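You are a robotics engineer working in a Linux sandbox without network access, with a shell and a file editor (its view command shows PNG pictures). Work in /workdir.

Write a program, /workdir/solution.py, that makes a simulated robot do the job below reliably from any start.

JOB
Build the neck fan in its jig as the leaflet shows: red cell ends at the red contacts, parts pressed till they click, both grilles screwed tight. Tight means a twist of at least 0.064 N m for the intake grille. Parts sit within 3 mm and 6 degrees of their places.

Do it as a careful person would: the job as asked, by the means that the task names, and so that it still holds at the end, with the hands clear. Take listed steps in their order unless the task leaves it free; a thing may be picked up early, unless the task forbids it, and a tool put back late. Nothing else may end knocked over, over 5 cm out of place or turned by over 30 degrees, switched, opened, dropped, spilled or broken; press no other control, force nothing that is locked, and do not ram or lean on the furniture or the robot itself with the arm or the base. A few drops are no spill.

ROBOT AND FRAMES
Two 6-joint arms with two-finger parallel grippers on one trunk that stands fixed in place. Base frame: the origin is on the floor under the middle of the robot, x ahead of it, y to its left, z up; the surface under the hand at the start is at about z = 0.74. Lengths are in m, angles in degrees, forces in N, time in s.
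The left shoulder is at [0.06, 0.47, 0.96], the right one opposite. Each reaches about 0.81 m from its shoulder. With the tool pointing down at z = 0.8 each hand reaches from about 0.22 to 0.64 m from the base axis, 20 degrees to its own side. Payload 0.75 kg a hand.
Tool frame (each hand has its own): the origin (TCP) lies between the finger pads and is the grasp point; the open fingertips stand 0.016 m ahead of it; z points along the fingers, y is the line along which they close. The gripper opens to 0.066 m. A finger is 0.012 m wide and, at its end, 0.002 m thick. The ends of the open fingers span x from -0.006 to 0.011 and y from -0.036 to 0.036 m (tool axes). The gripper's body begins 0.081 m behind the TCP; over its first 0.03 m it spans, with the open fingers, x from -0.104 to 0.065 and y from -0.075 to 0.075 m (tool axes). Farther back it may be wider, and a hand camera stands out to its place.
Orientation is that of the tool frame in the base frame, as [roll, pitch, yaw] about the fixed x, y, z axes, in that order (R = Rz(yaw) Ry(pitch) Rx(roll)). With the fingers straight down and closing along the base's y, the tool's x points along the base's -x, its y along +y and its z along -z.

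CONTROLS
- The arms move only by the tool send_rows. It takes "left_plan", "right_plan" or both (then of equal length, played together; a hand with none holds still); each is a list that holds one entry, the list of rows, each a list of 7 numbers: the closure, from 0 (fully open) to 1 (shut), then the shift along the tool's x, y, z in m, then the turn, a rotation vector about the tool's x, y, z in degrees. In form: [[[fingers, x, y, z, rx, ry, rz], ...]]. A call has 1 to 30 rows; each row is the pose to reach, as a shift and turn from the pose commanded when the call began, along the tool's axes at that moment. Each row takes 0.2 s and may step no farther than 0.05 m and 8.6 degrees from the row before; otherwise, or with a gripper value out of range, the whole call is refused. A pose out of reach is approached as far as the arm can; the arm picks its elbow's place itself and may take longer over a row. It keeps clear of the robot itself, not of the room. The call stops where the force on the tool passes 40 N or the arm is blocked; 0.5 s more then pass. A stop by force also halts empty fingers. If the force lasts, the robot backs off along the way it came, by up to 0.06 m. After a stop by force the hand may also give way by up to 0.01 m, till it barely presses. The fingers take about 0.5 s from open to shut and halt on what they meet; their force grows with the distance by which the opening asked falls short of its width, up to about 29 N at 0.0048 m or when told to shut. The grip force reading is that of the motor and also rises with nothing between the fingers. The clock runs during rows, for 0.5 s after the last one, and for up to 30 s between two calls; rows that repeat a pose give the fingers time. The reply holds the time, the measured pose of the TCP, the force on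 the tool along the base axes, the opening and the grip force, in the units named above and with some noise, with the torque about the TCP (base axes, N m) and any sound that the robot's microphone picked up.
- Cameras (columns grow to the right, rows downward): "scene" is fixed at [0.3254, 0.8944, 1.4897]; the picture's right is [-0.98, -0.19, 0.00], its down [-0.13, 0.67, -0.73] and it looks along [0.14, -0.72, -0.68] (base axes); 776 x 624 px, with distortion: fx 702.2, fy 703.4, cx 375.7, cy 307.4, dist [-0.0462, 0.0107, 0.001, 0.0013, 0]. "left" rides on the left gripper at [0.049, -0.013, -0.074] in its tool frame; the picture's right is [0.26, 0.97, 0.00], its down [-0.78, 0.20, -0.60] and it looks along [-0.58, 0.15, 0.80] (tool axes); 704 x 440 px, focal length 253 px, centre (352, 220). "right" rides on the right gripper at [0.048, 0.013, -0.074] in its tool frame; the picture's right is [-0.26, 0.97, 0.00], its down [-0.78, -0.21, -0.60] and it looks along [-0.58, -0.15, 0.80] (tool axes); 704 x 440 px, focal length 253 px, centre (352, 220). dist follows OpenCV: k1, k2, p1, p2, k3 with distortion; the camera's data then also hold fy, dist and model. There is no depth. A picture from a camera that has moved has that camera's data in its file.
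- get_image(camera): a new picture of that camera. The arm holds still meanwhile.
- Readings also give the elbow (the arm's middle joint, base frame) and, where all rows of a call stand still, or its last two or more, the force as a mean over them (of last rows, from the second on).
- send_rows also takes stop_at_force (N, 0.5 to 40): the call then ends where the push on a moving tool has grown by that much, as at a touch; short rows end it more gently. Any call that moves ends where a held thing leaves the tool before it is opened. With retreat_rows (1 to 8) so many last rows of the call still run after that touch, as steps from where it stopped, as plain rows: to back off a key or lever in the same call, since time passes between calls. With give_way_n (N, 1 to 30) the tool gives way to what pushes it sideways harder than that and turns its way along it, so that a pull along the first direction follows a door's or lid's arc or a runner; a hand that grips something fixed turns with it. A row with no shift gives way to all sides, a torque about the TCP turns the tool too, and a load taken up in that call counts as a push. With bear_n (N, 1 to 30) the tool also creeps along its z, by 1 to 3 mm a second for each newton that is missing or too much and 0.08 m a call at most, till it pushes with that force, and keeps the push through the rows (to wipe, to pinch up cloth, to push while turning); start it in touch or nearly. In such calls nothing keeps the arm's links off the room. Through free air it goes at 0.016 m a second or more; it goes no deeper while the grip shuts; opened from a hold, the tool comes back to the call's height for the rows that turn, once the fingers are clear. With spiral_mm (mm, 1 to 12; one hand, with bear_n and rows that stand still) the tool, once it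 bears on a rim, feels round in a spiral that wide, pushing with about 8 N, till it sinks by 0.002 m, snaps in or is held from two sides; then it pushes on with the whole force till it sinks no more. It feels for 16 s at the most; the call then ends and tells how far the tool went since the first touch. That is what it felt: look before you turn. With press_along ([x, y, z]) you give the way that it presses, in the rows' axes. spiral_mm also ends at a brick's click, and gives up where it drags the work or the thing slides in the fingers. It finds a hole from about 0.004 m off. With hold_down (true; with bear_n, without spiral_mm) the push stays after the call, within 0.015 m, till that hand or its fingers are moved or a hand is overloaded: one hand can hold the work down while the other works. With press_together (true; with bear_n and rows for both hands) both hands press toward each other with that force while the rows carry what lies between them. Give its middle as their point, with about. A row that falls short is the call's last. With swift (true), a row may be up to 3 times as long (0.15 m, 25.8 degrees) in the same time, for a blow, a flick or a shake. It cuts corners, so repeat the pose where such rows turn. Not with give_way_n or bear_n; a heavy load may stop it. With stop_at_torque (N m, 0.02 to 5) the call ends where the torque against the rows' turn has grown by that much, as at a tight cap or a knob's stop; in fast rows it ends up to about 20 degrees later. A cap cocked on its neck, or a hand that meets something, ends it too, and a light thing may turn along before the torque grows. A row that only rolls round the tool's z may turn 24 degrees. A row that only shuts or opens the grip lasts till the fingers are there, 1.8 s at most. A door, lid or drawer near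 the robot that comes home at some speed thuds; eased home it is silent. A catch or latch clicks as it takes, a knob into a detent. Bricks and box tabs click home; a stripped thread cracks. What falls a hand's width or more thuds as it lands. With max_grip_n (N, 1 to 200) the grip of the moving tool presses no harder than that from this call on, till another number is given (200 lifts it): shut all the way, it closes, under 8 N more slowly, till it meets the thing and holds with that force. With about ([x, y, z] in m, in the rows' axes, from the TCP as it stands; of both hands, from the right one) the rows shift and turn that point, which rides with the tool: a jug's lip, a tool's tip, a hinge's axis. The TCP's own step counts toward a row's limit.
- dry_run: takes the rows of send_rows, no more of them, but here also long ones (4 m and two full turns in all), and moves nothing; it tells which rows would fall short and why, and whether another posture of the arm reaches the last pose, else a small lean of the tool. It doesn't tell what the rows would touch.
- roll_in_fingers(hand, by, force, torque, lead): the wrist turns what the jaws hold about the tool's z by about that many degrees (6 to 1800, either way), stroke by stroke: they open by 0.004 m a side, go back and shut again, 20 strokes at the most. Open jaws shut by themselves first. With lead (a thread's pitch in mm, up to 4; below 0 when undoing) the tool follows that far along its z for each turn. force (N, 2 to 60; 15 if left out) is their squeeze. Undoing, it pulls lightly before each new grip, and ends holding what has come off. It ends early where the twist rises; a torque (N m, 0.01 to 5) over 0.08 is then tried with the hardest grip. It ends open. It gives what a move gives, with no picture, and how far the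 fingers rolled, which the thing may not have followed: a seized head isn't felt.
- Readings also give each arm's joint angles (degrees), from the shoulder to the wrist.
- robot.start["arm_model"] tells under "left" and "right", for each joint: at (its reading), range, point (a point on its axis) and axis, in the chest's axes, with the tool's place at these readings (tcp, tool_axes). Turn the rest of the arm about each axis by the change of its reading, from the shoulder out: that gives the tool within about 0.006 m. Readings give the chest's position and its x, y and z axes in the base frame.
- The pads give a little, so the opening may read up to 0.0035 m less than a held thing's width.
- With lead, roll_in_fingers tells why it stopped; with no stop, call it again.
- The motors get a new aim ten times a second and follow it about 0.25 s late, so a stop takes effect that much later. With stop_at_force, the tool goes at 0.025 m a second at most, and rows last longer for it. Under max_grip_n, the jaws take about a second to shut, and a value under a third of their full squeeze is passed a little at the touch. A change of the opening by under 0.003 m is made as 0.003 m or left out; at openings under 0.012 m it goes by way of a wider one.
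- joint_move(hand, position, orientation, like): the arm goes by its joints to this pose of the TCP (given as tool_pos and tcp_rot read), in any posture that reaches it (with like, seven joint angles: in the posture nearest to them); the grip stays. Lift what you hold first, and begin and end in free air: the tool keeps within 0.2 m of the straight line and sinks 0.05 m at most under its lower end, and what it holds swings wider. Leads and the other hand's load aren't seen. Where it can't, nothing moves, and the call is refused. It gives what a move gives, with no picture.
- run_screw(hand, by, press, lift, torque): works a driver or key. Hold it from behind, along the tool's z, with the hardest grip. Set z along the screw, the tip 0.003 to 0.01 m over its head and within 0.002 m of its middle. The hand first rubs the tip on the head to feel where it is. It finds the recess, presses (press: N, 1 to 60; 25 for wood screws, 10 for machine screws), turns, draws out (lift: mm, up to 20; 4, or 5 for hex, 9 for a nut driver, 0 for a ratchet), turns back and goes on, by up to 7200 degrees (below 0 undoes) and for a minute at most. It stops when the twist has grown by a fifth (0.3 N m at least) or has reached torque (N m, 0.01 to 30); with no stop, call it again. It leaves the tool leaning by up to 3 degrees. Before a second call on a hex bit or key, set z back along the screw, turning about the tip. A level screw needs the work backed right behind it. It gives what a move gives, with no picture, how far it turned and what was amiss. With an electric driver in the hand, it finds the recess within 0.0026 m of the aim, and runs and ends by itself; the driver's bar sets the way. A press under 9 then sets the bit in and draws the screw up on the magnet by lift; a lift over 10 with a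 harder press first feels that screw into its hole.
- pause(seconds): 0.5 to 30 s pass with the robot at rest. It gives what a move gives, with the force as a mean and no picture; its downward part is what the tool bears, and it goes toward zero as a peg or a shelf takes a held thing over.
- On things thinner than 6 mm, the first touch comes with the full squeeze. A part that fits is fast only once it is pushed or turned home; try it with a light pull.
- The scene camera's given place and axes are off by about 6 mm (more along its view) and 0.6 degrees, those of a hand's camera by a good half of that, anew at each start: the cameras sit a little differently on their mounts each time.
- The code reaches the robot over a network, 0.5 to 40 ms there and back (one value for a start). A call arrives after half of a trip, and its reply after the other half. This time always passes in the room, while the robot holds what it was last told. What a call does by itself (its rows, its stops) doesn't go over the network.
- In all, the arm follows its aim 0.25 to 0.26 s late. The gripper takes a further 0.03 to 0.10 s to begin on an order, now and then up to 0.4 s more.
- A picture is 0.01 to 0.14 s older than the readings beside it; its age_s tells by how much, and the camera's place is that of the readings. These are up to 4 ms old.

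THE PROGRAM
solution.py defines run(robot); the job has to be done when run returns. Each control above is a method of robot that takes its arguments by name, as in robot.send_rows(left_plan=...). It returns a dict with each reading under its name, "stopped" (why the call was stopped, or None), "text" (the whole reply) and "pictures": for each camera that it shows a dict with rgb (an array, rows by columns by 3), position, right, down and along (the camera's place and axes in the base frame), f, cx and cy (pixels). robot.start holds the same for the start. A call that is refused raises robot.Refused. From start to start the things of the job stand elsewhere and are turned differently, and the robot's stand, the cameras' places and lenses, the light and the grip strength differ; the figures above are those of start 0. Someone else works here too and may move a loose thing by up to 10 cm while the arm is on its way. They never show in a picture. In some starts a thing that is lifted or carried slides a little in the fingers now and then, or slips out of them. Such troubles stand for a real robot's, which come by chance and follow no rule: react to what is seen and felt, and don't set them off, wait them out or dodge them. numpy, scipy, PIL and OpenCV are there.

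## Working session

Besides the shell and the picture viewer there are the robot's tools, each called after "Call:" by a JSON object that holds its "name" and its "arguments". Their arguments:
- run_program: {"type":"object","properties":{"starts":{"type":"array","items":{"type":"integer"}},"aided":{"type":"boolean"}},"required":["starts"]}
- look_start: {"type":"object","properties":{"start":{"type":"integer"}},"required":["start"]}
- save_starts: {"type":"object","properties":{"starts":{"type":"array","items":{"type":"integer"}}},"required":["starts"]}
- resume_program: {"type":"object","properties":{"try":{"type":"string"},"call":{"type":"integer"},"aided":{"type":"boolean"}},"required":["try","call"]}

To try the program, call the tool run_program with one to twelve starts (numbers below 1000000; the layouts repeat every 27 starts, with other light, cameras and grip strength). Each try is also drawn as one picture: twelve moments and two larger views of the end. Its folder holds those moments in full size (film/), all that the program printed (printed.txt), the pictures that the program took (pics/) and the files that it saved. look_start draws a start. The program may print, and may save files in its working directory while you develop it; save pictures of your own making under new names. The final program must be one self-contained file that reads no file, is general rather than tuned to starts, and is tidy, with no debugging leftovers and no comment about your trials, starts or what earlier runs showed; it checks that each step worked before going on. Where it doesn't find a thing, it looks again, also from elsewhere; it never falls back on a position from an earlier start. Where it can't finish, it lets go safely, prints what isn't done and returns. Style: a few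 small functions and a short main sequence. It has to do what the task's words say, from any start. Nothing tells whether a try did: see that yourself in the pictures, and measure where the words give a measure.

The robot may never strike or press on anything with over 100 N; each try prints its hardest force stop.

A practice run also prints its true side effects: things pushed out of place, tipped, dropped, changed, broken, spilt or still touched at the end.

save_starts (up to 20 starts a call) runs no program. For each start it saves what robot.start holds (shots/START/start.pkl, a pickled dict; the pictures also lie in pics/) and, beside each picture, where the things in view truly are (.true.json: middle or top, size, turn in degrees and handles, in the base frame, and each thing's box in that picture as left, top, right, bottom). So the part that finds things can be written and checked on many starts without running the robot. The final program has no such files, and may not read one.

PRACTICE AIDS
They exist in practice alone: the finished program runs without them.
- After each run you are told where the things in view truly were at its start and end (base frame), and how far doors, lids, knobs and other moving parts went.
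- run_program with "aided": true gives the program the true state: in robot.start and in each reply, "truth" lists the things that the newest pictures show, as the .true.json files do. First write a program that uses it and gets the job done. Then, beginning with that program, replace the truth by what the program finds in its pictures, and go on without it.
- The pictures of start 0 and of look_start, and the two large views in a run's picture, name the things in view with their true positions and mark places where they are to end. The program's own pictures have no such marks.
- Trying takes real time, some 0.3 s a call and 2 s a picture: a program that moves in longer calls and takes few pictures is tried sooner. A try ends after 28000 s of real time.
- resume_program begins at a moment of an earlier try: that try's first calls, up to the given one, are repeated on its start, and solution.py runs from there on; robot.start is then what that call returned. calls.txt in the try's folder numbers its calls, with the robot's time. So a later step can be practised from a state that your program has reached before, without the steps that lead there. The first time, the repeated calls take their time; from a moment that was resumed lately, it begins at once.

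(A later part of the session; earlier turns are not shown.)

```bash
cd /workdir; cat src/d_arm.py src/e_bench.py
```

```text
# ---------------------------------------------------------------- the arms

SIGN = {'left': -1, 'right': 1}
MOUNT = {'left': shift(48.5, -13, -74) @ turn(2, 75.17) @ turn(0, -36.63),
         'right': shift(48.5, 13, -74) @ turn(2, 104.83) @ turn(0, -36.63)}
TABLE_Z = 740
STIFFNESS = np.array([300, 300, 300, 50, 50, 10])  # N m per radian
PARKED = np.array([15, -10, 115, 0, 75, 15])
LOWEST, HIGHEST = np.array([-170, -100, 20, -170, 14, -168]), np.array([170, 69, 170, 170, 122, 168])


class Trouble(Exception):
    """A step that did not work."""


def forward(side, q):
    """The tool's pose for six joint angles."""
    s = SIGN[side]
    arm = shift(60, -470 * s, 220) @ turn(2, s * q[0]) @ turn(1, q[1]) @ shift(60, 0, 300) @ turn(1, q[2] - 90)
    return arm @ shift(300) @ turn(0, s * q[3]) @ turn(1, q[4]) @ turn(0, s * q[5]) @ shift(199.7) @ turn(1, 90)


def inverse(side, T):
    """The joint angles for a pose or an array of poses; beyond its reach the elbow's angle is 11."""
    s, upper = SIGN[side], np.hypot(60, 300)
    x, y, z = np.moveaxis(T[..., :3, 3] - 199.7 * T[..., :3, 2] - [60, -470 * s, 220], -1, 0)
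    bend = np.arccos(np.clip((x * x + y * y + z * z - upper ** 2 - 300 ** 2) / (600 * upper), -1, 1))
    swing, crank = np.degrees(np.arctan2(y, x)), np.degrees(np.arctan(0.2))
    lift = np.degrees(np.arctan2(np.hypot(x, y), z) - np.arctan2(300 * np.sin(bend), upper + 300 * np.cos(bend))) - crank
    elbow = np.degrees(bend) + crank
    W = turn(1, 90 - lift - elbow) @ turn(2, -swing) @ T @ turn(1, -90)
    wrist = np.degrees([s * np.arctan2(W[..., 1, 0], -W[..., 2, 0]), np.arccos(np.clip(W[..., 0, 0], -1, 1)),
                        s * np.arctan2(W[..., 0, 1], W[..., 0, 2])])
    return np.stack([s * swing, lift, elbow, *wrist], -1)


class Arm:
    """One arm. Its poses are true ones in the world: the readings, corrected by what its camera saw."""

    DOUBT = np.array([1, 1.5, 1.5, 2.5, 2.5, 2.5, 30, 30, 2, 0.2, 0.2, 5, 0.5, 0.5, 0.5, 0.2, 0.2, 0.2])

    def __init__(self, robot, side):
        self.robot, self.side, self.closure, self.drags, self.failures, self.clicked = robot, side, 0.0, [], [], False
        self.load = self.width = self.grip = self.pinched = None
        self.mount, self.stand, self.errors, self.sightings = MOUNT[side], shift(-420, -60), np.zeros(18), []
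        self.read(robot.start)

    def read(self, reply):
        T = shift(*np.multiply(reply[self.side + '_tool_pos'], 1000) - [0, 0, TABLE_Z])
        T[:3, :3] = Rotation.from_euler('xyz', reply[self.side + '_tcp_rot'], degrees=True).as_matrix()
        self.q, self.opening = inverse(self.side, T), 1000 * reply[self.side + '_gripper_width']
        self.force, self.moment, self.reply = np.array(reply[self.side + '_force']), np.array(reply[self.side + '_moment']), reply
        self.clicked |= 'snap' in reply['text']
        if self.load:
            self.load.trail = [(self.tool @ inv(self.grip) @ self.load.kind.middle)[:2, 3]] + self.load.trail[:1]
            if self.opening < max(self.width - 4, self.width / 2):
                self.load = None
                raise Trouble('it slipped out of the fingers')

    def take(self, part, pose):
        """Notes that the fingers have closed on a part at this pose."""
        self.load, self.width = part, self.opening
        self.grip = self.pinched = inv(pose) @ self.tool

    @property
    def pressure(self):
        """The upward force, beyond what the joints' friction showed while the tool was sinking freely."""
        return self.force[2] - np.median(self.drags[-5:] or [3])

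    def model(self, q, errors):
        """The errors are six joint offsets, a twist of the arm's stand and a twist of its hand."""
        return from_twist(errors[6:12]) @ self.stand @ forward(self.side, (q + errors[:6]).T) @ from_twist(errors[12:])

    @property
    def tool(self):
        return self.model(self.q, self.errors)

    def joints(self, T):
        before, after = from_twist(self.errors[6:12]) @ self.stand, from_twist(self.errors[12:])
        return inverse(self.side, inv(before) @ T @ inv(after)) - self.errors[:6]

    def reaches(self, T):
        q = self.joints(T)
        return ((q > LOWEST) & (q < HIGHEST)).all(-1)

    def learn(self, q, camera, covariance):
        """Adds a measured camera pose and fits the arm's errors to all of them."""
        floor = np.diag(np.square([0.5, 0.5, 0.5, 0.15, 0.15, 0.15]))
        self.sightings.append((q, camera, np.linalg.cholesky(inv(4 * covariance + floor)).T))
        qs, cameras, weights = map(np.array, zip(*self.sightings))

        def misses(errors):
            miss = to_twist(cameras @ inv(self.model(qs, errors) @ self.mount))
            return np.r_[(weights @ miss[..., None]).ravel(), errors / self.DOUBT]
        self.errors = least_squares(misses, self.errors, loss='soft_l1', f_scale=2, xtol=1e-4, ftol=1e-4).x

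    def view(self, picture, q, opening):
        return View(picture, self.model(q, self.errors) @ self.mount, finger_shape(opening).at(inv(self.mount)))

    def photograph(self):
        reply = self.robot.get_image(camera=self.side)
        return reply['pictures'][self.side], self.q, self.opening

    def find_mount(self):
        """Measures where the camera sits from where it sees the fingertips."""
        upright = turn(0, 180)
        view = View(self.photograph()[0], upright @ MOUNT[self.side], None)
        tool, quality, _ = fit(view, finger_shape(self.opening), upright, [3, 3, 3, 0.2, 0.2, 0.2], reaches=(30, 10, 4, 3))
        self.mount = inv(tool) @ view.pose
        return quality > 0.75

    def aim(self, target, distance, yaw, tilt):
        """The tool pose from which the target shows in the clear upper part of the picture."""
        T = turn(2, yaw) @ turn(1, -tilt) @ DOWN
        return shift(*(target - apply(T @ self.mount, distance * unit(np.array([0, -0.4, 1]))))) @ T

    def rows(self, moves, **options):
        plan = [[self.closure, *(np.divide(move, [1000, 1000, 1000, 1, 1, 1])).tolist()] for move in moves]
        height = self.tool[2, 3]
        try:
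            self.read(self.robot.send_rows(**{self.side + '_plan': [plan]}, **options))
        except self.robot.Refused:
            raise Trouble('the arm refused a move')
        if self.tool[2, 3] < height - 1.5 and self.pressure < 6:
            self.drags.append(self.force[2])

    def open_to(self, opening, **options):
        self.closure = float(np.clip(1 - opening / 66, 0, 1))
        self.rows(np.zeros((3, 6)), **options)

    def swing(self, q):
        """Goes to these joint angles, through free air."""
        goal, self.drags = forward(self.side, q), []
        try:
            self.read(self.robot.joint_move(hand=self.side, position=((goal[:3, 3] + [0, 0, TABLE_Z]) / 1000).tolist(),
                                            orientation=Rotation.from_matrix(goal[:3, :3]).as_euler('xyz', degrees=True).tolist(),
                                            like=np.insert(q, 2, 0).tolist()))
        except self.robot.Refused:
            log('REFUSED', self.q, q)
            raise Trouble('the arm found no way')

    def follow(self, path, **options):
        """Moves through these joint angles."""
        self.rows(to_twist(inv(forward(self.side, self.q)) @ forward(self.side, path.T)), **options)

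    def change(self, angles, count=2):
        """Adds these joint angles to the commanded ones."""
        move = to_twist(inv(forward(self.side, self.q)) @ forward(self.side, self.q + angles))
        self.rows(np.linspace(0, move, count + 1)[1:])

    def step(self, T):
        """Makes good the way from where the tool is to T."""
        self.change(self.joints(T) - self.q, min(int(norm((T - self.tool)[:3, 3]) / 4 + norm(self.joints(T) - self.q)) + 2, 30))

    def creep(self, T, drop):
        """Sinks a little and steers the fingertips over T. The big joints stick, so only the wrist steers."""
        steering = np.eye(6)[[1, 3, 4, 5]]
        poses = np.r_[self.model(self.q + steering, self.errors), [T]] @ TIP
        here = self.tool @ TIP
        *effects, miss = np.c_[poses[:, :3, 3] - here[:3, 3], to_twist(poses @ inv(here))[:, 5]]
        self.change(np.linalg.solve(np.transpose(effects), [*0.7 * miss[:2], -drop, 0.5 * miss[3]]) @ steering)

    def wind(self, axis, angle, **options):
        """Turns the hand clockwise round an upright axis."""
        poses = shift(*axis) @ turn(2, np.linspace(0, -angle, int(angle / 8.2) + 2)[1:]) @ shift(*-axis) @ self.tool
        self.follow(self.joints(poses), **options)

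    def miss(self, T):
        """Where the fingertips are, counted from where they would be at T."""
        return ((self.tool - T) @ TIP)[:3, 3]

    def push(self, force):
        """Adds this much downward force at the fingertips, by asking of each joint what that force would bend it."""
        levers = ((self.model(self.q + np.eye(6), self.errors) - self.tool) @ TIP)[:, 2, 3] * np.degrees(0.001)
        self.change(np.degrees(-force * levers / STIFFNESS), 2 + int(abs(force) / 4))

    def ease(self):
        if self.pressure > 3:
            self.push(1 - self.pressure)

    def bear(self, force, rows=8, **options):
        """Presses straight down."""
        self.rows(np.zeros((rows, 6)), bear_n=force, press_along=(-self.tool[2, :3]).tolist(), **options)


# ---------------------------------------------------------------- the bench and the ways across it

HOVER = 65  # the height from which the hand comes down
PLAY, SLACK = 10, 7  # how much wider than a part the fingers open, to pick it up and to let it go
TOUCH = 4.5  # the force that counts as a touch
SURE = 0.36  # the score above which a find needs no closer look
LEGS = 14  # how often a part may be picked up
CLOCKWISE = turn(2, np.arange(0, -360, -10))
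Leg = collections.namedtuple('Leg', 'arm source grip width target final')


class Part:
    """A part with its place in the shell. While it is lost it has no pose, only a trail of where it last was."""

    def __init__(self, name, *place):
        self.name, self.kind, self.goal = name, KINDS[name], shift(*place)
        self.pose, self.trail, self.fitted = None, [], False

    @property
    def shape(self):
        return self.kind.shape.at(self.pose)

    def lose(self):
        self.pose, self.trail = None, [(self.pose @ self.kind.middle)[:2, 3]]


class Relief:
    """The heights of whatever stands on the table, grown sideways by 1, 6 and 15 mm."""

    LOW, HIGH = np.array([-550, -750]), np.array([650, 750])

    def __init__(self, shape):
        heights = from_above(shape, self.LOW, self.HIGH, 1)[0].copy()
        self.fine, self.near, self.wide = (cv2.dilate(heights, np.ones((2 * r + 1, 2 * r + 1))) for r in (1, 6, 15))

    def gap(self, heights, points):
        """The least height of each set of points above the relief."""
        i, j = np.moveaxis(np.clip(points[..., :2] - self.LOW, 0, self.HIGH - self.LOW - 1).astype(int), -1, 0)
        return (points[..., 2] - heights[j, i]).min(-1)


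def strain(arm, poses, opening, relief):
    """How awkward each of these tool poses is to come down to; infinite if out of reach or obstructed."""
    q, cost = arm.joints(poses), np.full(poses.shape[:-2], np.inf)
    ok = arm.reaches(poses) & arm.reaches(shift(z=HOVER) @ poses)
    T, (tips, body) = poses[ok], hand_points(opening)
    room, tips = relief.gap(relief.wide, apply(T, body)), apply(T, tips)
    gaze = np.degrees(np.arccos(-T[:, 2, :3] @ unit(TIP[:3, 3] - arm.mount[:3, 3])))
    stretch = np.maximum((q[ok][:, [1, 2, 4]] - [60, 55, 32]) / [4, -20, -10], 0)
    posture = (lean(T) / 25) ** 2 + (gaze / 55) ** 4 + (stretch ** 2).sum(1) + (q[ok][:, 5] / 160) ** 4
    crowding = 1.5 * (relief.gap(relief.near, tips) < 0) + np.clip(1 - room / 25, 0, 1)
    for failed in arm.failures:
        posture += (norm((T - failed)[:, :3, 3], axis=1) < 30) * np.where((T * failed)[:, :3, :3].sum((1, 2)) > 2.7, 3, 1)
    cost[ok] = np.where((relief.gap(relief.fine, tips) > 0.3) & (room > 5), posture + crowding, np.inf)
    return cost


def cheapest(arms, kind, holds, sources, targets, onward, relief):
    """For each source pose, the cost of the best leg to any target plus its onward cost; and that leg for the first."""
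    costs, best, final = np.full(len(sources), np.inf), None, onward.max() == 0
    near = np.argsort(onward)[:300]
    ends, awry = targets[near, None] @ kind.spins, np.r_[[0] * len(kind.spins), 3 + np.abs(kind.skews) / 6]
    for arm, (grip, width) in itertools.product(arms, holds):
        pinch = shift(*(grip @ TIP)[:3, 3])
        starts = sources[:, None] @ np.r_[kind.spins, pinch @ turn(2, kind.skews) @ inv(pinch)]
        placing = (1 if final else 0.5) * strain(arm, ends @ grip, width + SLACK, relief) + onward[near, None] + 5 * (width < 6)
        if placing.min() < costs.max():
            picking = 0.5 * strain(arm, starts @ grip, width + PLAY, relief) + awry
            if picking[0].min() + placing.min() < costs[0]:
                best = Leg(arm, starts[0, picking[0].argmin()], grip, width, ends.reshape(-1, 4, 4)[placing.argmin()], final)
            costs = np.minimum(costs, picking.min(1) + placing.min())
    return costs, best


class Bench:
    """All that is known of the work place. Bare marks the free table top, in squares of 4 mm."""

    def __init__(self, robot):
        self.arms = [Arm(robot, side) for side in SIGN]
        self.parts = [Part(*step) for step in STEPS]
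        self.furniture, self.bare = JIG, None
        self.offsets = itertools.cycle([(0, 0), (60, -90), (-50, 80), (70, 70), (-40, -80)])

    def scene(self, without=None):
        return sum([self.furniture, SHELL] + [p.shape for p in self.parts if p.pose is not None and p is not without])

    def assembly(self):
        return sum([SHELL] + [p.shape for p in self.parts if p.fitted])

    def spots(self, kind, period, relief):
        """Poses on the table in which a part has room around it: the roomiest in each square of 48 mm."""
        room = 4 * cv2.distanceTransform(np.uint8(self.bare & (relief.fine[::4, ::4] == 0)), cv2.DIST_L2, 5)
        outline = np.unique(np.round(np.r_[kind.shape.faces.mean(1), kind.shape.faces[:, 0]] * [1, 1, 0] / 6) * 6, axis=0)
        squares = np.array([[shift(x + dx, y + dy) for dx in (0, 12, -12, 24) for dy in (0, 12, -12, 24)]
                            for x in range(-168, 220, 48) for y in range(-432, 433, 48)])
        spots = []
        for yaw in range(0, period or 1, 30):
            i, j = np.moveaxis((apply(squares @ turn(2, yaw), outline)[..., :2] - Relief.LOW) // 4, -1, 0).astype(int)
            least = np.minimum(room[j, i].min(-1), 32)
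            spots.append(squares[np.arange(len(squares)), least.argmax(1)][least.max(1) >= 12] @ turn(2, yaw))
        return np.concatenate(spots)

    def route(self, part):
        """The next leg of the part's best way: straight to its place, or by way of free spots on the table."""
        kind, relief, stages = part.kind, Relief(self.scene(without=part)), part.kind.stages(part.pose)
        spots = self.spots(kind, 360 if len(stages) > 3 else kind.period, relief)
        onward, legs = np.zeros(1), []
        for holds, release, rest in stages:
            costs, leg = cheapest(self.arms, kind, holds, np.r_[[part.pose], spots @ rest],
                                  spots @ release if legs else part.goal[None], onward, relief)
            onward = np.minimum(costs[1:] + 1.5, onward if legs and release is rest else np.inf)
            legs.append((costs[0], leg))
            cost, leg = min(legs, key=lambda item: item[0])
            if cost <= onward.min(initial=np.inf):
                break
        if leg is None:
            part.lose()
            raise Trouble('no hand can take it to its place')
        self.cost = cost  #dev
        return leg

    def travel(self, arm, goal):
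        """Goes to these joint angles by the most direct way that clears everything; the other arm stands aside."""
        for other in self.arms:
            if other is not arm and np.abs(other.q - PARKED).max() > 10:
                self.travel_alone(other, PARKED)
        self.travel_alone(arm, goal)

    def travel_alone(self, arm, goal):
        relief, points = Relief(self.scene()), np.concatenate(hand_points(arm.opening))[::2]
        if arm.load:
            points = np.r_[points, apply(inv(arm.grip), arm.load.kind.shape.faces.mean(1))]

        def room(path):
            qs = np.concatenate([np.linspace(a, b, 25) for a, b in zip([arm.q] + path, path)])
            return min(relief.gap(relief.wide, apply(arm.model(qs, arm.errors), points)).min(), 18)
        ends = np.array([arm.q, goal])
        raised = [arm.joints(shift(z=z) @ arm.model(ends, arm.errors)).clip(LOWEST, HIGHEST) for z in (30, 80)]
        tucked = np.where([1, 0, 0, 1, 0, 1], ends, PARKED)
        for q in max(([*way, goal] for way in [[], *raised, tucked]), key=room):
            for stage in np.linspace(arm.q, q, int(np.abs(q - arm.q).max() / 60) + 2)[1:]:
                arm.swing(stage)

    def look_at(self, arm, target, distance=310, yaws=range(-60, 61, 20)):
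        """A shot of a point from the handiest pose, or None if the arm cannot get it into view."""
        poses = np.array([arm.aim(np.array(target), distance, yaw, tilt) for yaw in yaws for tilt in (-15, 0, 15, 30)])
        cost = strain(arm, shift(z=-40) @ poses, 66, Relief(self.scene()))
        if cost.min() < np.inf:
            self.travel(arm, arm.joints(poses[cost.argmin()]))
            if arm.closure:
                arm.open_to(66)
            return arm.photograph()
```

```bash
cd /workdir; cat src/f_survey.py
```

```text
# ---------------------------------------------------------------- looking around

def sight_jig(arm, shot):
    """Looks for the jig in a shot, and corrects the arm's model by it."""
    view, jig = arm.view(*shot), JIG + SHELL
    guesses = [np.eye(4)] + [pose for _, pose in search(view, jig, 360, covered(view, None), (80, 0), 260)[:2]]
    frame, quality, covariance = max((fit(view, jig, guess, [20, 20, 10, 4, 4, 4], reaches=(20, 10, 4, 3), count=800)
                                      for guess in guesses), key=lambda result: result[1])
    if quality > 0.72:
        if not arm.sightings:
            arm.stand = inv(level(frame)) @ arm.stand
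        arm.learn(shot[1], inv(frame) @ view.pose, covariance)


def calibrate(bench, arm):
    """Finds the jig and takes it in from several sides; returns the shots."""
    shots, s = [], SIGN[arm.side]
    for x, y in ((40, 0), (40, 150), (40, -150), (-60, 0), (120, 0)):
        if not arm.sightings:
            shots.append(bench.look_at(arm, (x, y, 0), 350, [20 * s]))
            if shots[-1]:
                sight_jig(arm, shots[-1])
    for x, yaw, distance in ((70, 0, 330), (70, 70, 270), (70, -50, 270), (60, 30, 220), (100, 100, 330), (40, -20, 250)):
        if 0 < len(arm.sightings) < 5:
            shots.append(bench.look_at(arm, (x, -20 * s, 0), distance, [yaw * s]))
            if shots[-1]:
                sight_jig(arm, shots[-1])
    if len(arm.sightings) < 2:
        raise Trouble('the jig was not found')
    return [arm.view(*shot) for shot in shots if shot]


def find_furniture(bench, views):
    """The jig, the robot's trunk and the leaflet."""
    top, foot = mosaic(views), patch(oblong(60, 420, 30), 0, WHITE) + patch(oblong(110, 470, 5), -0.02, TABLE)
    guesses = [pose for _, pose in search(top, foot, 96, top.rgb.max(2) == 0, (330, 0), 150)[:2]]
    fits = [fit(view, LEAFLET, guess, [15, 15, 0.5, 0.1, 0.1, 4], reaches=(15, 6, 3)) for view in views for guess in guesses]
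    sure = [(np.trace(covariance) / quality ** 8, k) for k, (_, quality, covariance) in enumerate(fits) if quality > 0.7]
    leaflet = [fits[min(sure)[1]][0]] if sure else guesses
    trunk = prism(oblong(300, 1300, 28), 0, 90, DARK).at(level(from_twist(bench.arms[0].errors[6:12]) @ bench.arms[0].stand))
    return sum([JIG, trunk] + [LEAFLET.at(pose) for pose in leaflet])


def find_bare(bench, views):
    """Where the table is green, or is covered only by a part that will leave nothing behind."""
    red, green, blue = np.moveaxis(mosaic(views).rgb[::-1], -1, 0)
    bare = cv2.morphologyEx(np.uint8((green > red + 10) & (green > blue - 5)), cv2.MORPH_CLOSE, np.ones((5, 5))) > 0
    parts = sum([JIG] + [p.shape for p in bench.parts if p.pose is not None and p.name != 'cell'])
    return bare | (Relief(parts).wide[::4, ::4] > 0)


def overlaps(name, pose, other_name, other_pose):
    """Whether two finds are too close to be two things."""
    a, b = (apply(T, KINDS[n].shape.faces.mean(1)[::3])[:, :2] for n, T in ((name, pose), (other_name, other_pose)))
    return any(cv2.pointPolygonTest(cv2.convexHull(np.float32(p)), q.mean(0).tolist(), True) > -3 for p, q in ((a, b), (b, a)))


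def finds_in(bench, view, names, centre=None, radius=280):
    """Whatever the view shows of these kinds of part, within the arms' reach."""
    if centre is None:
        ray = view.pose[:3, :3] @ [0, -0.3, 1]
        centre = (view.pose[:3, 3] - ray * view.pose[2, 3] / ray[2])[:2]
    hidden = covered(view, bench.furniture)
    return [find for name in names for find in detect(view, name, hidden, centre, radius)
            if find[0] > 0.05 and abs(find[2][1, 3] - bench.arms[0].stand[1, 3]) < 640]


def distinct(finds, known):
    """The best find at each place, best first, apart from the places of the known parts."""
    kept = [(1, part.name, part.pose) for part in known]
    for find in sorted(finds, key=lambda find: -find[0] - KINDS[find[1]].radius / 1000):
        if not any(overlaps(*find[1:], *other[1:]) for other in kept):
            kept.append(find)
    return kept[len(known):]


def shoot(bench, place, distance):
    """A view of a place on the table from the nearer arm, or else from the other; None if neither can."""
    for arm in sorted(bench.arms, key=lambda arm: apart(shift(*place), arm.stand @ shift(60, -470 * SIGN[arm.side]))):
        shot = bench.look_at(arm, (*place, 0), distance, range(-120, 121, 20))
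        if shot:
            return arm.view(*shot)


def survey(bench, views=()):
    """Looks over the whole table, each time from other places, and gives a pose to each part that is lost."""
    views, missing, known = list(views), [p for p in bench.parts if p.pose is None], [p for p in bench.parts if p.pose is not None]
    names, (dx, dy) = list(dict.fromkeys(part.name for part in missing)), next(bench.offsets)
    for arm in sorted(bench.arms, key=lambda arm: -np.abs(arm.q - PARKED).max()):
        for x, y in ((-140, 110), (0, 220), (170, 230), (200, 420), (40, 420), (-120, 380)):
            shot = bench.look_at(arm, (x + dx, -(y + dy) * SIGN[arm.side], 0))
            views += [arm.view(*shot)] if shot else []
    finds = [find for view in views for find in finds_in(bench, view, names)]
    for name in names:
        parts = [part for part in missing if part.name == name]
        for score, _, pose in [find for find in distinct(finds, known) if find[1] == name][:len(parts) + 5]:
            if score < SURE and sum(find[0] > SURE and find[1] == name for find in distinct(finds, known)) < len(parts):
                view = shoot(bench, pose[:2, 3], 190)
                finds += finds_in(bench, view, [name], pose[:2, 3], 120) if view else []
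        poses = [pose for score, other, pose in distinct(finds, known) if other == name and score > 0.2][:len(parts)]
        for part, pose in zip(parts, sorted(poses, key=lambda pose: -pose[1, 3])):
            part.pose = pose
            log('found', name, to_twist(pose)[[0, 1, 2, 5]], [round(f[0], 2) for f in finds if f[2] is pose])
    return views


def make_out(views, kind, scene):
    """The score and the pose of whatever in these views is most like the part, however it lies."""
    clues, shape, finds = [Clues(view, scene + TOP) for view in views], kind.shape.at(inv(kind.middle)), []
    for pose in guess_poses(clues, kind)[1][:6]:
        qualities = []
        for view, reaches in itertools.product(views, [(6, 3)] * 2):
            pose, quality, _ = fit(view, shape, pose, [1.5, 1.5, 1.5, 4, 4, 4], scene, reaches, 200)
            qualities.append(quality)
        finds.append((np.mean(qualities) * min(clue.support(kind, pose[None])[0] for clue in clues), pose @ inv(kind.middle)))
    return max(finds, key=lambda find: find[0])


def hunt(bench, part, place, distance):
    """Looks for a part from both sides of a place; returns the score and the pose of the best find."""
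    views = [view for side in (0.35, -0.35) for view in [shoot(bench, place + [0, side * distance], distance)] if view]
    for view in views:
        frame, quality, _ = fit(view, JIG + bench.assembly(), np.eye(4), [2.5, 2.5, 2, 0.5, 0.5, 0.6], None, (10, 4, 3), 900)
        view.pose = inv(frame) @ view.pose if quality > 0.6 else view.pose
    checkviews(bench, part, views)  #dev
    return make_out(views, part.kind, bench.scene()) if len(views) > 1 else (0, None)


def relocate(bench, part):
    """Looks for a lost part where it last was, and then all over the table."""
    trail = np.linspace(part.trail[0], part.trail[-1], int(norm(part.trail[0] - part.trail[-1]) / 120 + 1.5)) if part.trail else []
    for place in [*trail, *np.array([(x, y) for y in (0, -220, 220, -420, 420) for x in (-70, 130)])]:
        score, pose = hunt(bench, part, place, 260)
        log('  hunt', place, score, pose is not None and to_twist(pose))
        if score > 0.05:
            score, pose = hunt(bench, part, (pose @ part.kind.middle)[:2, 3], 170)
            log('  closer', score, pose is not None and to_twist(pose))
        if score > 0.15:
            flat = level(pose) @ part.kind.rests[-1]
            part.pose = flat if pose[2, 2] > 0.97 and abs(pose[2, 3] - flat[2, 3]) < 3 else pose
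            return
    for other in bench.parts:
        other.pose = other.pose if other.fitted else None
    survey(bench)
    raise Trouble('it was not found')


def get_bearings(bench):
    for arm in bench.arms:
        arm.swing(PARKED)
    views = []
    for arm in bench.arms:
        for swing in (0, 25, 50):
            if arm.find_mount():
                break
            arm.swing(PARKED + [swing, 10, -10, 0, 0, 0])
        arm.stand = bench.arms[0].stand
        views += calibrate(bench, arm)
    bench.furniture = find_furniture(bench, views)
    bench.bare = find_bare(bench, survey(bench, views))
```

```bash
cd /workdir; cat src/g_work.py
```

```text
# ---------------------------------------------------------------- picking up and setting down

def lower(arm, T, height=0, tolerance=1.0):
    """Comes down to this height above a pose, or till it touches, and returns the height reached.

    It never corrects upward, as the shoulder has wide play when it reverses.
    """
    for above in (28, 16, 10):
        if arm.miss(T)[2] > height + above + 4 and arm.pressure < TOUCH:
            arm.step(shift(z=height + above) @ T)
    trace = []  #dev
    for _ in range(30):
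        *aside, above = arm.miss(shift(z=height) @ T)
        trace.append(f'{norm(aside):.1f}/{above:.1f}/{arm.pressure:.0f}')  #dev
        if arm.pressure > TOUCH or (above < 0.8 and norm(aside) < tolerance):
            break
        arm.creep(T, np.clip(0.7 * above, 0, 3) if norm(aside) < tolerance + 0.35 * above else 0)
        if "robot's body" in arm.reply['text']:
            raise Trouble('the hand would meet the trunk')
    log('   lower', height, *trace, 'drag', arm.force[2] - arm.pressure)
    return arm.miss(T)[2]


def rise(arm, height=HOVER):
    start = arm.tool
    for above in (6, 14, height):
        arm.step(shift(z=above) @ start)


def sight_part(bench, arm, part, doubt):
    """Measures a loose part again from close by."""
    view, ground = arm.view(*arm.photograph()), shift(*part.pose[:2, 3])
    shape, others = part.shape.at(inv(ground)), JIG + bench.assembly()
    spread = [doubt, doubt, min(part.kind.radius / 20, 1.5), 0.5, 0.5, 6 if part.kind.period or lean(part.pose) > 20 else 0.1]
    frame, quality, _ = fit(view, shape, ground, spread, others, (3 * doubt, 4, 3))
    log('  sight', quality, likeness(view, shape.at(frame), others), to_twist(inv(ground) @ frame))
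    snap(view, [shape.at(frame)], frame[:3, 3], text=f'sight {quality:.2f}')
    if quality * likeness(view, shape.at(frame), others) < 0.25:
        part.lose()
        raise Trouble('it is not where it was')
    part.pose = frame @ inv(ground) @ part.pose


def pick(bench, part, leg):
    arm, grip, relief = leg.arm, inv(part.pose) @ leg.source @ leg.grip, Relief(bench.scene(without=part))
    openings = [min(leg.width + PLAY * k, 66) for k in (2, 1)]
    opening = min(openings, key=lambda opening: np.round(strain(arm, part.pose @ grip[None], opening, relief)))
    arm.open_to(opening)
    bench.travel(arm, arm.joints(shift(z=HOVER) @ part.pose @ grip))
    sight_part(bench, arm, part, 5)
    lower(arm, part.pose @ grip, 7 + part.shape.faces[..., 2].max() - (part.pose @ grip @ TIP)[2, 3], 3)
    sight_part(bench, arm, part, 2)
    tool = part.pose @ grip
    part.lose()
    if lower(arm, tool, 0.5) > 3.5:
        raise Trouble('the fingers met something on the way down')
    arm.open_to(0)
    log('  closed', arm.opening, leg.width, arm.reply[arm.side + '_finger_force'], arm.miss(tool))
    if not max(leg.width - 4.5, 0.5) < arm.opening < 1.15 * leg.width + 2:
        raise Trouble('the fingers did not get it')
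    arm.take(part, tool @ inv(leg.grip))
    rise(arm)


def sight_load(arm, view, others):
    """Measures how the part sits in the fingers, where it may have slid or swivelled."""
    pinch, shape = arm.tool @ TIP, arm.load.kind.shape.at(inv(arm.pinched @ TIP))
    last = inv(TIP) @ inv(arm.grip) @ arm.pinched @ TIP
    frame, quality, _ = fit(view, shape, pinch, [1, 0.5, 0.7, 1, 2, 2], others, (8, 4, 3), start=last)
    slid, better, _ = fit(view, shape, pinch, [4, 0.7, 4, 2, 10, 10], others, (24, 12, 6, 3), start=last)
    log('  load', quality, to_twist(inv(pinch) @ frame), 'wide', better, to_twist(inv(pinch) @ slid), arm.opening)
    arm.grip = arm.pinched @ TIP @ inv(slid if better > quality + 0.1 else frame) @ arm.tool
    if better > quality + 0.1:
        arm.pinched = arm.grip


def let_go(arm):
    opening, arm.load = arm.opening + SLACK + 1, None
    arm.ease()
    arm.open_to(opening)
    rise(arm)


def set_down(bench, arm, target):
    part = arm.load
    bench.travel(arm, arm.joints(shift(z=HOVER) @ target @ arm.grip))
    sight_load(arm, arm.view(*arm.photograph()), JIG)
    if lower(arm, target @ arm.grip, -8, 3) > 7:
        raise Trouble('the spot for it is taken')
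    pose = arm.tool @ inv(arm.grip)
    log('  down', to_twist(pose), arm.force)
    part.pose = pose if pose[2, 2] < 0.7 else level(pose) @ part.kind.rests[-1]
    let_go(arm)


def free_hand(bench, arm):
    """Gets a hand clear of the work; what it holds goes to a free spot on the table."""
    if arm.load:
        arm.ease()
        rise(arm)
        kind, relief = arm.load.kind, Relief(bench.scene())
        spots = np.concatenate(bench.spots(kind, 360, relief)[:, None] @ [kind.rests[-1], kind.on_table(arm.tool @ inv(arm.grip))])
        costs = strain(arm, spots @ arm.grip, arm.opening + SLACK, relief) + 3 * (1 - spots[:, 2, 2])
        if not np.isfinite(costs).any():
            raise Trouble('there is no spot to put it down')
        arm.failures.append(spots[costs.argmin()] @ arm.grip)
        set_down(bench, arm, spots[costs.argmin()])
    elif (arm.tool @ TIP)[2, 3] < HOVER:
        let_go(arm)


# ---------------------------------------------------------------- putting together

def sight_shell(bench, arm, view, guess=None):
    """The shell's pose as this arm sees it from here."""
    others = JIG + arm.load.kind.shape.at(arm.tool @ inv(arm.grip)) if arm.load else JIG
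    guess, spread = (np.eye(4), [2.5, 2.5, 2, 0.6, 0.6, 0.8]) if guess is None else (guess, [1.2, 1.2, 1.2, 0.4, 0.4, 0.4])
    frame, quality, covariance = fit(view, bench.assembly(), guess, spread, others, (10, 4, 3), 900)
    log('  shell', quality, to_twist(frame), np.sqrt(np.diag(covariance))[:3])
    return frame


def align(bench, arm, shell=None):
    """Measures both the held part and the shell in one picture; returns the shell's pose."""
    view = arm.view(*arm.photograph())
    sight_load(arm, view, JIG + bench.assembly())
    shell = sight_shell(bench, arm, view, shell)
    snap(view, [arm.load.kind.shape.at(arm.tool @ inv(arm.grip)), bench.assembly().at(shell)], (arm.tool @ TIP)[:3, 3], 110, 2, 'align')
    return shell


def feel_in(arm, pose, force):
    """Feels round for the fit for as long as that gains depth; returns the height that is left."""
    for _ in range(3):
        height = arm.miss(pose)[2]
        if height < 1.5 or arm.clicked:
            break
        arm.bear(force, spiral_mm=3)
        log('  spiral', arm.miss(pose), arm.force)
        if arm.miss(pose)[2] > height - 4:
            break
    return arm.miss(pose)[2]


def set_in(bench, arm, target):
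    """Guides the held part down into its place; returns the shell's pose."""
    fitting = FITTINGS[arm.load.name]
    bench.travel(arm, arm.joints(shift(z=HOVER) @ target @ arm.grip))
    for force in (9, 11, 13):
        shell = align(bench, arm)
        for gate in fitting.gates:
            lower(arm, shell @ target @ arm.grip, gate + 7, 3)
            shell = align(bench, arm, shell)
            lower(arm, shell @ target @ arm.grip, gate + 1.5, 0.7)
        lower(arm, shell @ target @ arm.grip, -5, 3)
        log('  touch', arm.miss(shell @ target @ arm.grip), arm.force)
        if feel_in(arm, shell @ target @ arm.grip, force) < fitting.give or arm.clicked:
            return shell
        arm.ease()
        rise(arm)
    raise Trouble('it does not go in')


def press(arm, limit=27):
    """Presses harder and harder, till there is a click or the fingers slide."""
    start = arm.tool
    trace = []  #dev
    for _ in range(14):
        if not arm.clicked and arm.pressure < limit and arm.miss(start)[2] > -7:
            arm.push(3)
            trace.append(f'{norm(arm.miss(start)[:2]):.1f}/{arm.miss(start)[2]:.1f}/{norm(arm.force[:2]):.0f}/{arm.pressure:.0f}')  #dev
    log('  press', *trace, arm.clicked)
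    return arm.clicked


def press_home(bench, part):
    """Presses a part that lies in its place with the fingertips."""
    x, z, opening = FITTINGS[part.name].top
    poses = part.goal @ np.array([hold(x, 0, z + 1, yaw, tilt) for yaw in range(0, 360, 15) for tilt in TILTS])
    costs = np.array([strain(arm, poses, opening, Relief(bench.scene(without=part))) for arm in bench.arms])
    if costs.min() == np.inf:
        return False
    side, best = np.unravel_index(costs.argmin(), costs.shape)
    arm, pose = bench.arms[side], poses[best]
    bench.travel(arm, arm.joints(shift(z=HOVER) @ pose))
    shell = sight_shell(bench, arm, arm.view(*arm.photograph()))
    arm.open_to(opening)
    lower(arm, shell @ pose, 8)
    if lower(arm, shell @ pose, -6, 2) < 7:
        press(arm, 30)
    arm.ease()
    rise(arm)
    return arm.clicked


def snap_in(bench, part, arm, pose):
    """Presses the held part till it clicks, with the fingertips if it slides in the grip."""
    if not press(arm) and arm.miss(pose)[2] > -2:
        arm.ease()
        arm.bear(9, spiral_mm=3)
        log('  spiral', arm.miss(pose), arm.force)
        press(arm)
    part.pose = part.goal
    let_go(arm)
    if not arm.clicked and not press_home(bench, part):
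        part.lose()
        raise Trouble('it does not click')


def lay_on(bench, part, arm):
    """Presses the pad down on its pegs, and checks that it stays there."""
    press(arm, 15)
    part.pose = part.goal
    let_go(arm)
    view = arm.view(*arm.photograph())
    shell = sight_shell(bench, arm, view)
    frame, quality, _ = fit(view, part.kind.shape, shell @ part.goal, [3, 3, 3, 2, 2, 3], bench.assembly().at(shell), (12, 4, 3))
    log('  lies', quality, to_twist(inv(shell @ part.goal) @ frame))
    if quality < 0.4 or np.abs(to_twist(inv(shell @ part.goal) @ frame)).max() > 4:
        part.lose()
        raise Trouble('it does not lie on its pegs')


def free_turn(arm, poses, relief):
    """How far each of these tool poses, 10 degrees apart clockwise, can be turned on."""
    cost = strain(arm, poses, 66, relief)
    free = np.tile(cost < max(6, cost.min() + 4), 2)
    return np.array([10 * (np.cumprod(free[k:k + 18]).sum() - 1) for k in range(36)])


def best_stroke(bench, part, relief):
    """The arm, the tool's pose and the angle for the handiest stroke round the grille."""
    strokes = []
    for arm, (grip, _) in itertools.product(bench.arms, part.kind.holds):
        poses = part.goal @ CLOCKWISE @ grip
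        angles = free_turn(arm, poses, relief)
        merit = angles - 2 * lean(poses) - 3 * np.minimum(strain(arm, poses, 66, relief), 12)
        strokes.append((merit.max(), arm, poses[merit.argmax()], angles[merit.argmax()]))
    return max(strokes, key=lambda stroke: stroke[0])[1:]


def twist_tight(arm, axis, angle):
    """One stroke; whether the thread came to its stop and bore a firm twist."""
    start = arm.tool  #dev
    arm.wind(axis, max(angle, 5), stop_at_torque=0.1)
    log('  stroke', angle, 'did', to_twist(arm.tool @ inv(start))[5], arm.q, (arm.tool @ TIP)[:3, 3], arm.opening, arm.force, arm.moment, (arm.reply['stopped'] or '')[:50])
    for _ in range(5 if arm.reply['stopped'] else 0):
        arm.wind(axis, 2.5)
        log('     twist', arm.moment, to_twist(arm.tool @ inv(start))[5], arm.opening)
        if arm.moment[2] > 0.3:
            return True
    return False


def screw(bench, part, arm, shell):
    """Turns the held grille down its thread, stroke by stroke, till it is tight."""
    relief, axis = Relief(bench.scene(without=part)), part.goal[:3, 3]
    angle = free_turn(arm, shift(*axis) @ CLOCKWISE @ shift(*-axis) @ arm.tool, relief)[0]
    turner, start, stroke = best_stroke(bench, part, relief)
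    arm.load, part.pose = None, part.goal
    for _ in range(1800 // max(stroke, 40)):
        tight = twist_tight(arm, apply(shell, axis), angle)
        arm.open_to(66)
        rise(arm, 25)
        if tight:
            return
        arm, angle = turner, stroke
        arm.open_to(66)
        bench.travel(arm, arm.joints(shift(z=35) @ start))
        shell = sight_shell(bench, arm, arm.view(*arm.photograph()))
        lower(arm, shell @ start, 1.5)
        arm.open_to(0)
        log('  regrip', (arm.tool @ TIP)[:3, 3], arm.opening)
    raise Trouble('it does not get tight')


def mount(bench, part, leg):
    shell = set_in(bench, leg.arm, leg.target)
    if part.name == 'grille':
        screw(bench, part, leg.arm, shell)
    elif part.name == 'pad':
        lay_on(bench, part, leg.arm)
    else:
        snap_in(bench, part, leg.arm, shell @ leg.target @ leg.arm.grip)
    part.fitted = True


# ---------------------------------------------------------------- the job

def advance(bench, part):
    """Takes a part one leg farther: to a handier spot, or into its place. A pose that fails is shunned afterward."""
    for arm in bench.arms:
        free_hand(bench, arm)
        arm.clicked = False
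    if part.pose is None:
        relocate(bench, part)
    leg = bench.route(part)
    log('==', part.name, leg.arm.side, 'FINAL' if leg.final else 'to', leg.target[:2, 3], 'from', part.pose[:3, 3], 'lean', lean(leg.source @ leg.grip), lean(leg.target @ leg.grip), 'width', leg.width, 't', leg.arm.reply['t'], 'cost', bench.cost, 'tilts', np.degrees(np.arccos([min(part.pose[2, 2], 1), min(leg.target[2, 2], 1)])))
    try:
        pick(bench, part, leg)
        mount(bench, part, leg) if leg.final else set_down(bench, leg.arm, leg.target)
    except Trouble:
        leg.arm.failures.append(min((T @ leg.grip for T in (leg.source, leg.target)), key=lambda T: apart(T, leg.arm.tool)))
        if not (leg.final and leg.arm.clicked):
            raise
        part.pose, part.fitted, leg.arm.load = part.goal, True, None


def install(bench, part):
    for arm in bench.arms:
        arm.failures = []
    for _ in range(LEGS):
        checkpoint(bench, f'{bench.parts.index(part):02d}')
        try:
            advance(bench, part)
        except Trouble as trouble:
            print(f'{part.name}: {trouble}')
        if part.fitted:
            return
    raise Trouble(f'the {part.name} could not be fitted')


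def withdraw(bench):
    """Lets go of whatever the hands hold, and takes them out of the way."""
    for arm in bench.arms:
        for _ in range(3):
            try:
                free_hand(bench, arm)
                bench.travel_alone(arm, PARKED)
                break
            except Trouble as trouble:
                print(f'{arm.side} hand: {trouble}')


def run(robot):
    bench = Bench(robot)
    try:
        get_bearings(bench)
        for part in bench.parts:
            install(bench, part)
    except Trouble as trouble:
        print(f'Stopped: {trouble}.')
    withdraw(bench)
    undone = [part.name for part in bench.parts if not part.fitted]
    print('Not done: ' + ', '.join(undone) if undone else 'The neck fan is built.')
```

```bash
cd /workdir; ls; ls dev; cat dev/build.py; cat dev/harness.py 2>/dev/null; cat dev/empty.py; cat dev/ed.py; cat dev/sm.py
```

```text
dev
pics
runs
shots
solution.py
src
start0
tab.py
v
base.py
build.py
cams.pkl
crop.py
ed.py
empty.py
exp_servo.py
exp_survey.py
f1.py
f2.py
f3.py
f4.py
f5.py
finger1.pkl
finger2.pkl
geo.py
harness.py
hv.py
hv2.py
kin.py
l1.py
l2.py
last.sh
ld.py
leaflets.pkl
lib.py
m1.py
m2.py
m3.py
m4.py
m5.py
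m6.py
m7.py
mont.py
p1.py
parts1.py
plot.py
q1.py
q2.py
q3.py
rp.py
s1.py
shell1.pkl
shell2.pkl
shell3.pkl
shell4.pkl
sm.py
snaps.py
sv.py
t1.py
t10.py
t11.py
t2.py
t3.py
t4.py
t5.py
t6.py
t6b.py
t7.py
t8.py
t9.py
tools.py
tr.py
v1.py
x1.py
x2.py
x3.py
x4.py
x5.py
x6.py
x7.py
x8.py
"""build.py experiment.py [checkpoint]"""
import sys,glob,base64
s=''.join(open(f).read() for f in sorted(glob.glob('/workdir/src/[a-y]_*.py')))
s+=open('/workdir/dev/harness.py').read()
if len(sys.argv)>2:
    f=sorted(glob.glob(sys.argv[2]))[-1]; n=int(f[:-4].split('_')[-1]); print(f,n)
    s+=f'\nBLOB={base64.b64encode(open(f,"rb").read())!r}\nCALL={n}\n'
else: s+='\nBLOB=None\nCALL=0\n'
s+=open(sys.argv[1]).read()
compile(s,'solution.py','exec'); open('/workdir/solution.py','w').write(s)


# ================= development harness
import pickle as _pk, base64 as _b64, zlib as _zl, time as _tm, io as _io
np.set_printoptions(precision=2, suppress=True, linewidth=170)
class Proxy:
    def __init__(s, r, n=0): s.r, s.n, s.start, s.Refused = r, n, r.start, r.Refused
    def __getattr__(s, k):
        f = getattr(s.r, k)
        def g(**kw):
            out = f(**kw); s.n += 1; s.last = out
            for l in out.get('text', '').split('\n'):
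                if 'heard' in l and k != 'get_image': print('    [', s.n, l, ']')
            if out.get('stopped') and 'stop_at_torque' not in kw and 'spiral_mm' not in kw: print('    [', s.n, 'STOPPED', str(out['stopped'])[:200], ']')
            with open('replies.txt', 'a') as fh:
                fh.write(f"#{s.n} {k} {[(a, b) for a, b in kw.items() if 'plan' not in a and a != 'like']} " + out.get('text', '').replace('\n', ' | ') + '\n')
            if k == 'get_image':
                with open('truth.txt', 'a') as fh: fh.write(repr((s.n, kw['camera'], out.get('truth'))) + '\n')
            return out
        return g
class _P(_pk.Pickler):
    def persistent_id(s, o):
        if isinstance(o, Proxy): return 'robot'
        if isinstance(o, Kind): return 'K' + [n for n in KINDS if KINDS[n] is o][0]
        if isinstance(o, itertools.cycle): return 'cycle'
        if isinstance(o, type) and o.__name__ in ('Bench', 'Arm', 'Part', 'Shape', 'View'): return 'C' + o.__name__
def checkpoint(bench, tag):
    r = bench.arms[0].robot
    for a in bench.arms: a.reply = {k: v for k, v in a.reply.items() if k not in ('pictures', 'arm_model')}
    f = _io.BytesIO(); _P(f).dump(bench)
    open(f'ck_{tag}_{r.n}.pkl', 'wb').write(_zl.compress(f.getvalue())); print('CK', tag, r.n)
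def restore(robot, blob):
    class U(_pk.Unpickler):
        def persistent_load(s, i): return robot if i == 'robot' else itertools.cycle([(60, -90), (-50, 80), (70, 70), (-40, -80)]) if i == 'cycle' else KINDS[i[1:]] if i[0] == 'K' else globals()[i[1:]]
    b = U(_io.BytesIO(_zl.decompress(_b64.b64decode(blob)))).load()
    for a in b.arms: a.read(robot.start)
    for p, st in zip(b.parts, STEPS):
        if not p.fitted: p.goal = shift(*st[1:])
    return b
_shots = []
def snap(view, shapes, at, r=70, z=3, text=''):
    c = view.project(apply(inv(view.pose), np.array(at, float)))
    M = np.float32([[z, 0, z * (r - c[0])], [0, z, z * (r - c[1])]])
    img = cv2.warpAffine(np.clip(view.rgb, 0, 255).astype(np.uint8), M, (2 * r * z, 2 * r * z), flags=cv2.INTER_CUBIC)
    for k, S in enumerate(shapes):
        oth = sum([view.hand] + [O.at(inv(view.pose)) for O in shapes if O is not S])
        for p in visible_edges(view, S, inv(view.pose), oth, 1200)[1]: cv2.circle(img, tuple(np.int32(np.round(M @ [*p, 1]))), 0, [(255, 0, 255), (255, 255, 0), (0, 255, 255)][k], -1)
    cv2.putText(img, f'{len(_shots)} {text}', (3, 14), 0, .5, (255, 255, 255)); print('    snap', len(_shots)); _shots.append(1)
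    cv2.imwrite(f'snap_{len(_shots) - 1:03d}.png', img[:, :, ::-1])
_print = print
def print(*a):
    with open('log.txt', 'a') as fh: _print(*a, file=fh)
    if not str(a[0]).startswith((' ', 'CK', '==', 'found', 'REFUSED')): _print(*a)
def log(*a): print(*[round(float(x), 2) if isinstance(x, (float, np.floating)) else x for x in a])
def begin(robot):
    robot = Proxy(robot, CALL)
    if BLOB: return restore(robot, BLOB)
    bench = Bench(robot); get_bearings(bench); checkpoint(bench, 'survey'); return bench
def said(arm):
    return ' | '.join(l for l in arm.reply['text'].split('\n') if not l.startswith(('left_', 'right_', 'chest', 'left joints', 'right joints')))
_run=run
def run(robot):
    robot = Proxy(robot, CALL); t0 = _tm.time(); c0 = _tm.process_time()
    if not BLOB: _run(robot)
    else:
        bench = restore(robot, BLOB)
        try:
            for part in bench.parts[:STOP]:
                if not part.fitted: install(bench, part)
        except Trouble as trouble: print('Stopped', trouble)
        withdraw(bench); print('undone', [p.name for p in bench.parts if not p.fitted])
    print('wall %.0f cpu %.0f' % (_tm.time() - t0, _tm.process_time() - c0))
STOP = 14
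def checkviews(bench, part, views):
    r = bench.arms[0].robot
    for a in bench.arms: a.reply = {k: v for k, v in a.reply.items() if k not in ('pictures', 'arm_model')}
    vs = []
    for v in views:
        w = View.__new__(View); w.__dict__ = dict(v.__dict__); w.rgb = np.clip(v.rgb, 0, 255).astype(np.uint8); vs.append(w)
    f = _io.BytesIO(); _P(f).dump((bench, bench.parts.index(part), vs))
    open(f'hv_{r.n}.pkl', 'wb').write(_zl.compress(f.getvalue()))

def sub(f,a,b):
    f='/workdir/'+f; s=open(f).read(); assert s.count(a)==1,(f,s.count(a),a); open(f,'w').write(s.replace(a,b))
import sys,re,glob
for d in sys.argv[1:]:
  for f in sorted(glob.glob(f'/workdir/runs/{d}')):
    import os
    p=f+'/log.txt' if os.path.exists(f+'/log.txt') else f+'/printed.txt'
    print('#####',f.split('/')[-1]); cur=''; ck=''; last=None
    for l in open(p):
        l=l.rstrip(); s=l.strip()
        if s.startswith('CK'): ck=s.split()[2]; continue
        if s.startswith('=='):
            if cur: print(cur)
            m=re.match(r'== (.*) (left|right) (FINAL|to) (\[.*?\]) from (\[.*?\]) lean (\S+) (\S+) width (\S+)',s)
            r=lambda t:','.join(str(round(float(x))) for x in t.strip('[]').split())
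            cur=f'{ck} {m[1][:6]} {m[2][0].upper()} {r(m[5])}>{"F" if m[3]=="FINAL" else r(m[4])} {float(m[6]):.0f}/{float(m[7]):.0f} w{m[8]}'
        elif s.startswith('closed'): cur+=' c'+s.split()[1]
        elif s.startswith(('touch','spiral')): v=s.split('[')[1].split(']')[0].split(); cur+=f' {s[0]}({float(v[0]):.1f},{float(v[1]):.1f},{float(v[2]):.1f})'
        elif s.startswith('press'): t=s.split(); cur+=' P'+(t[-2].split('/')[-1] if len(t)>2 else '')+('!' if t[-1]=='True' else 'x')
        elif s.startswith('stroke'): cur+=' ~'+str(-round(float(s.split()[3])))
        elif s.startswith('twist'): cur+='.'
        elif s.startswith('lies'): cur+=' '+s
        elif 'STOPPED' in s or 'REFUSED' in s: cur+=' {'+s[:110]+'}'
        elif 'heard' in s:
            if 'snap' not in s: cur+=' {'+s+'}'
        elif re.match(r'^[A-Za-z ]+: ',l) or l.startswith(('The neck','wall')):
            if s!=last: cur+=' **'+s
            last=s; continue
        else: continue
        last=None
    print(cur)
```

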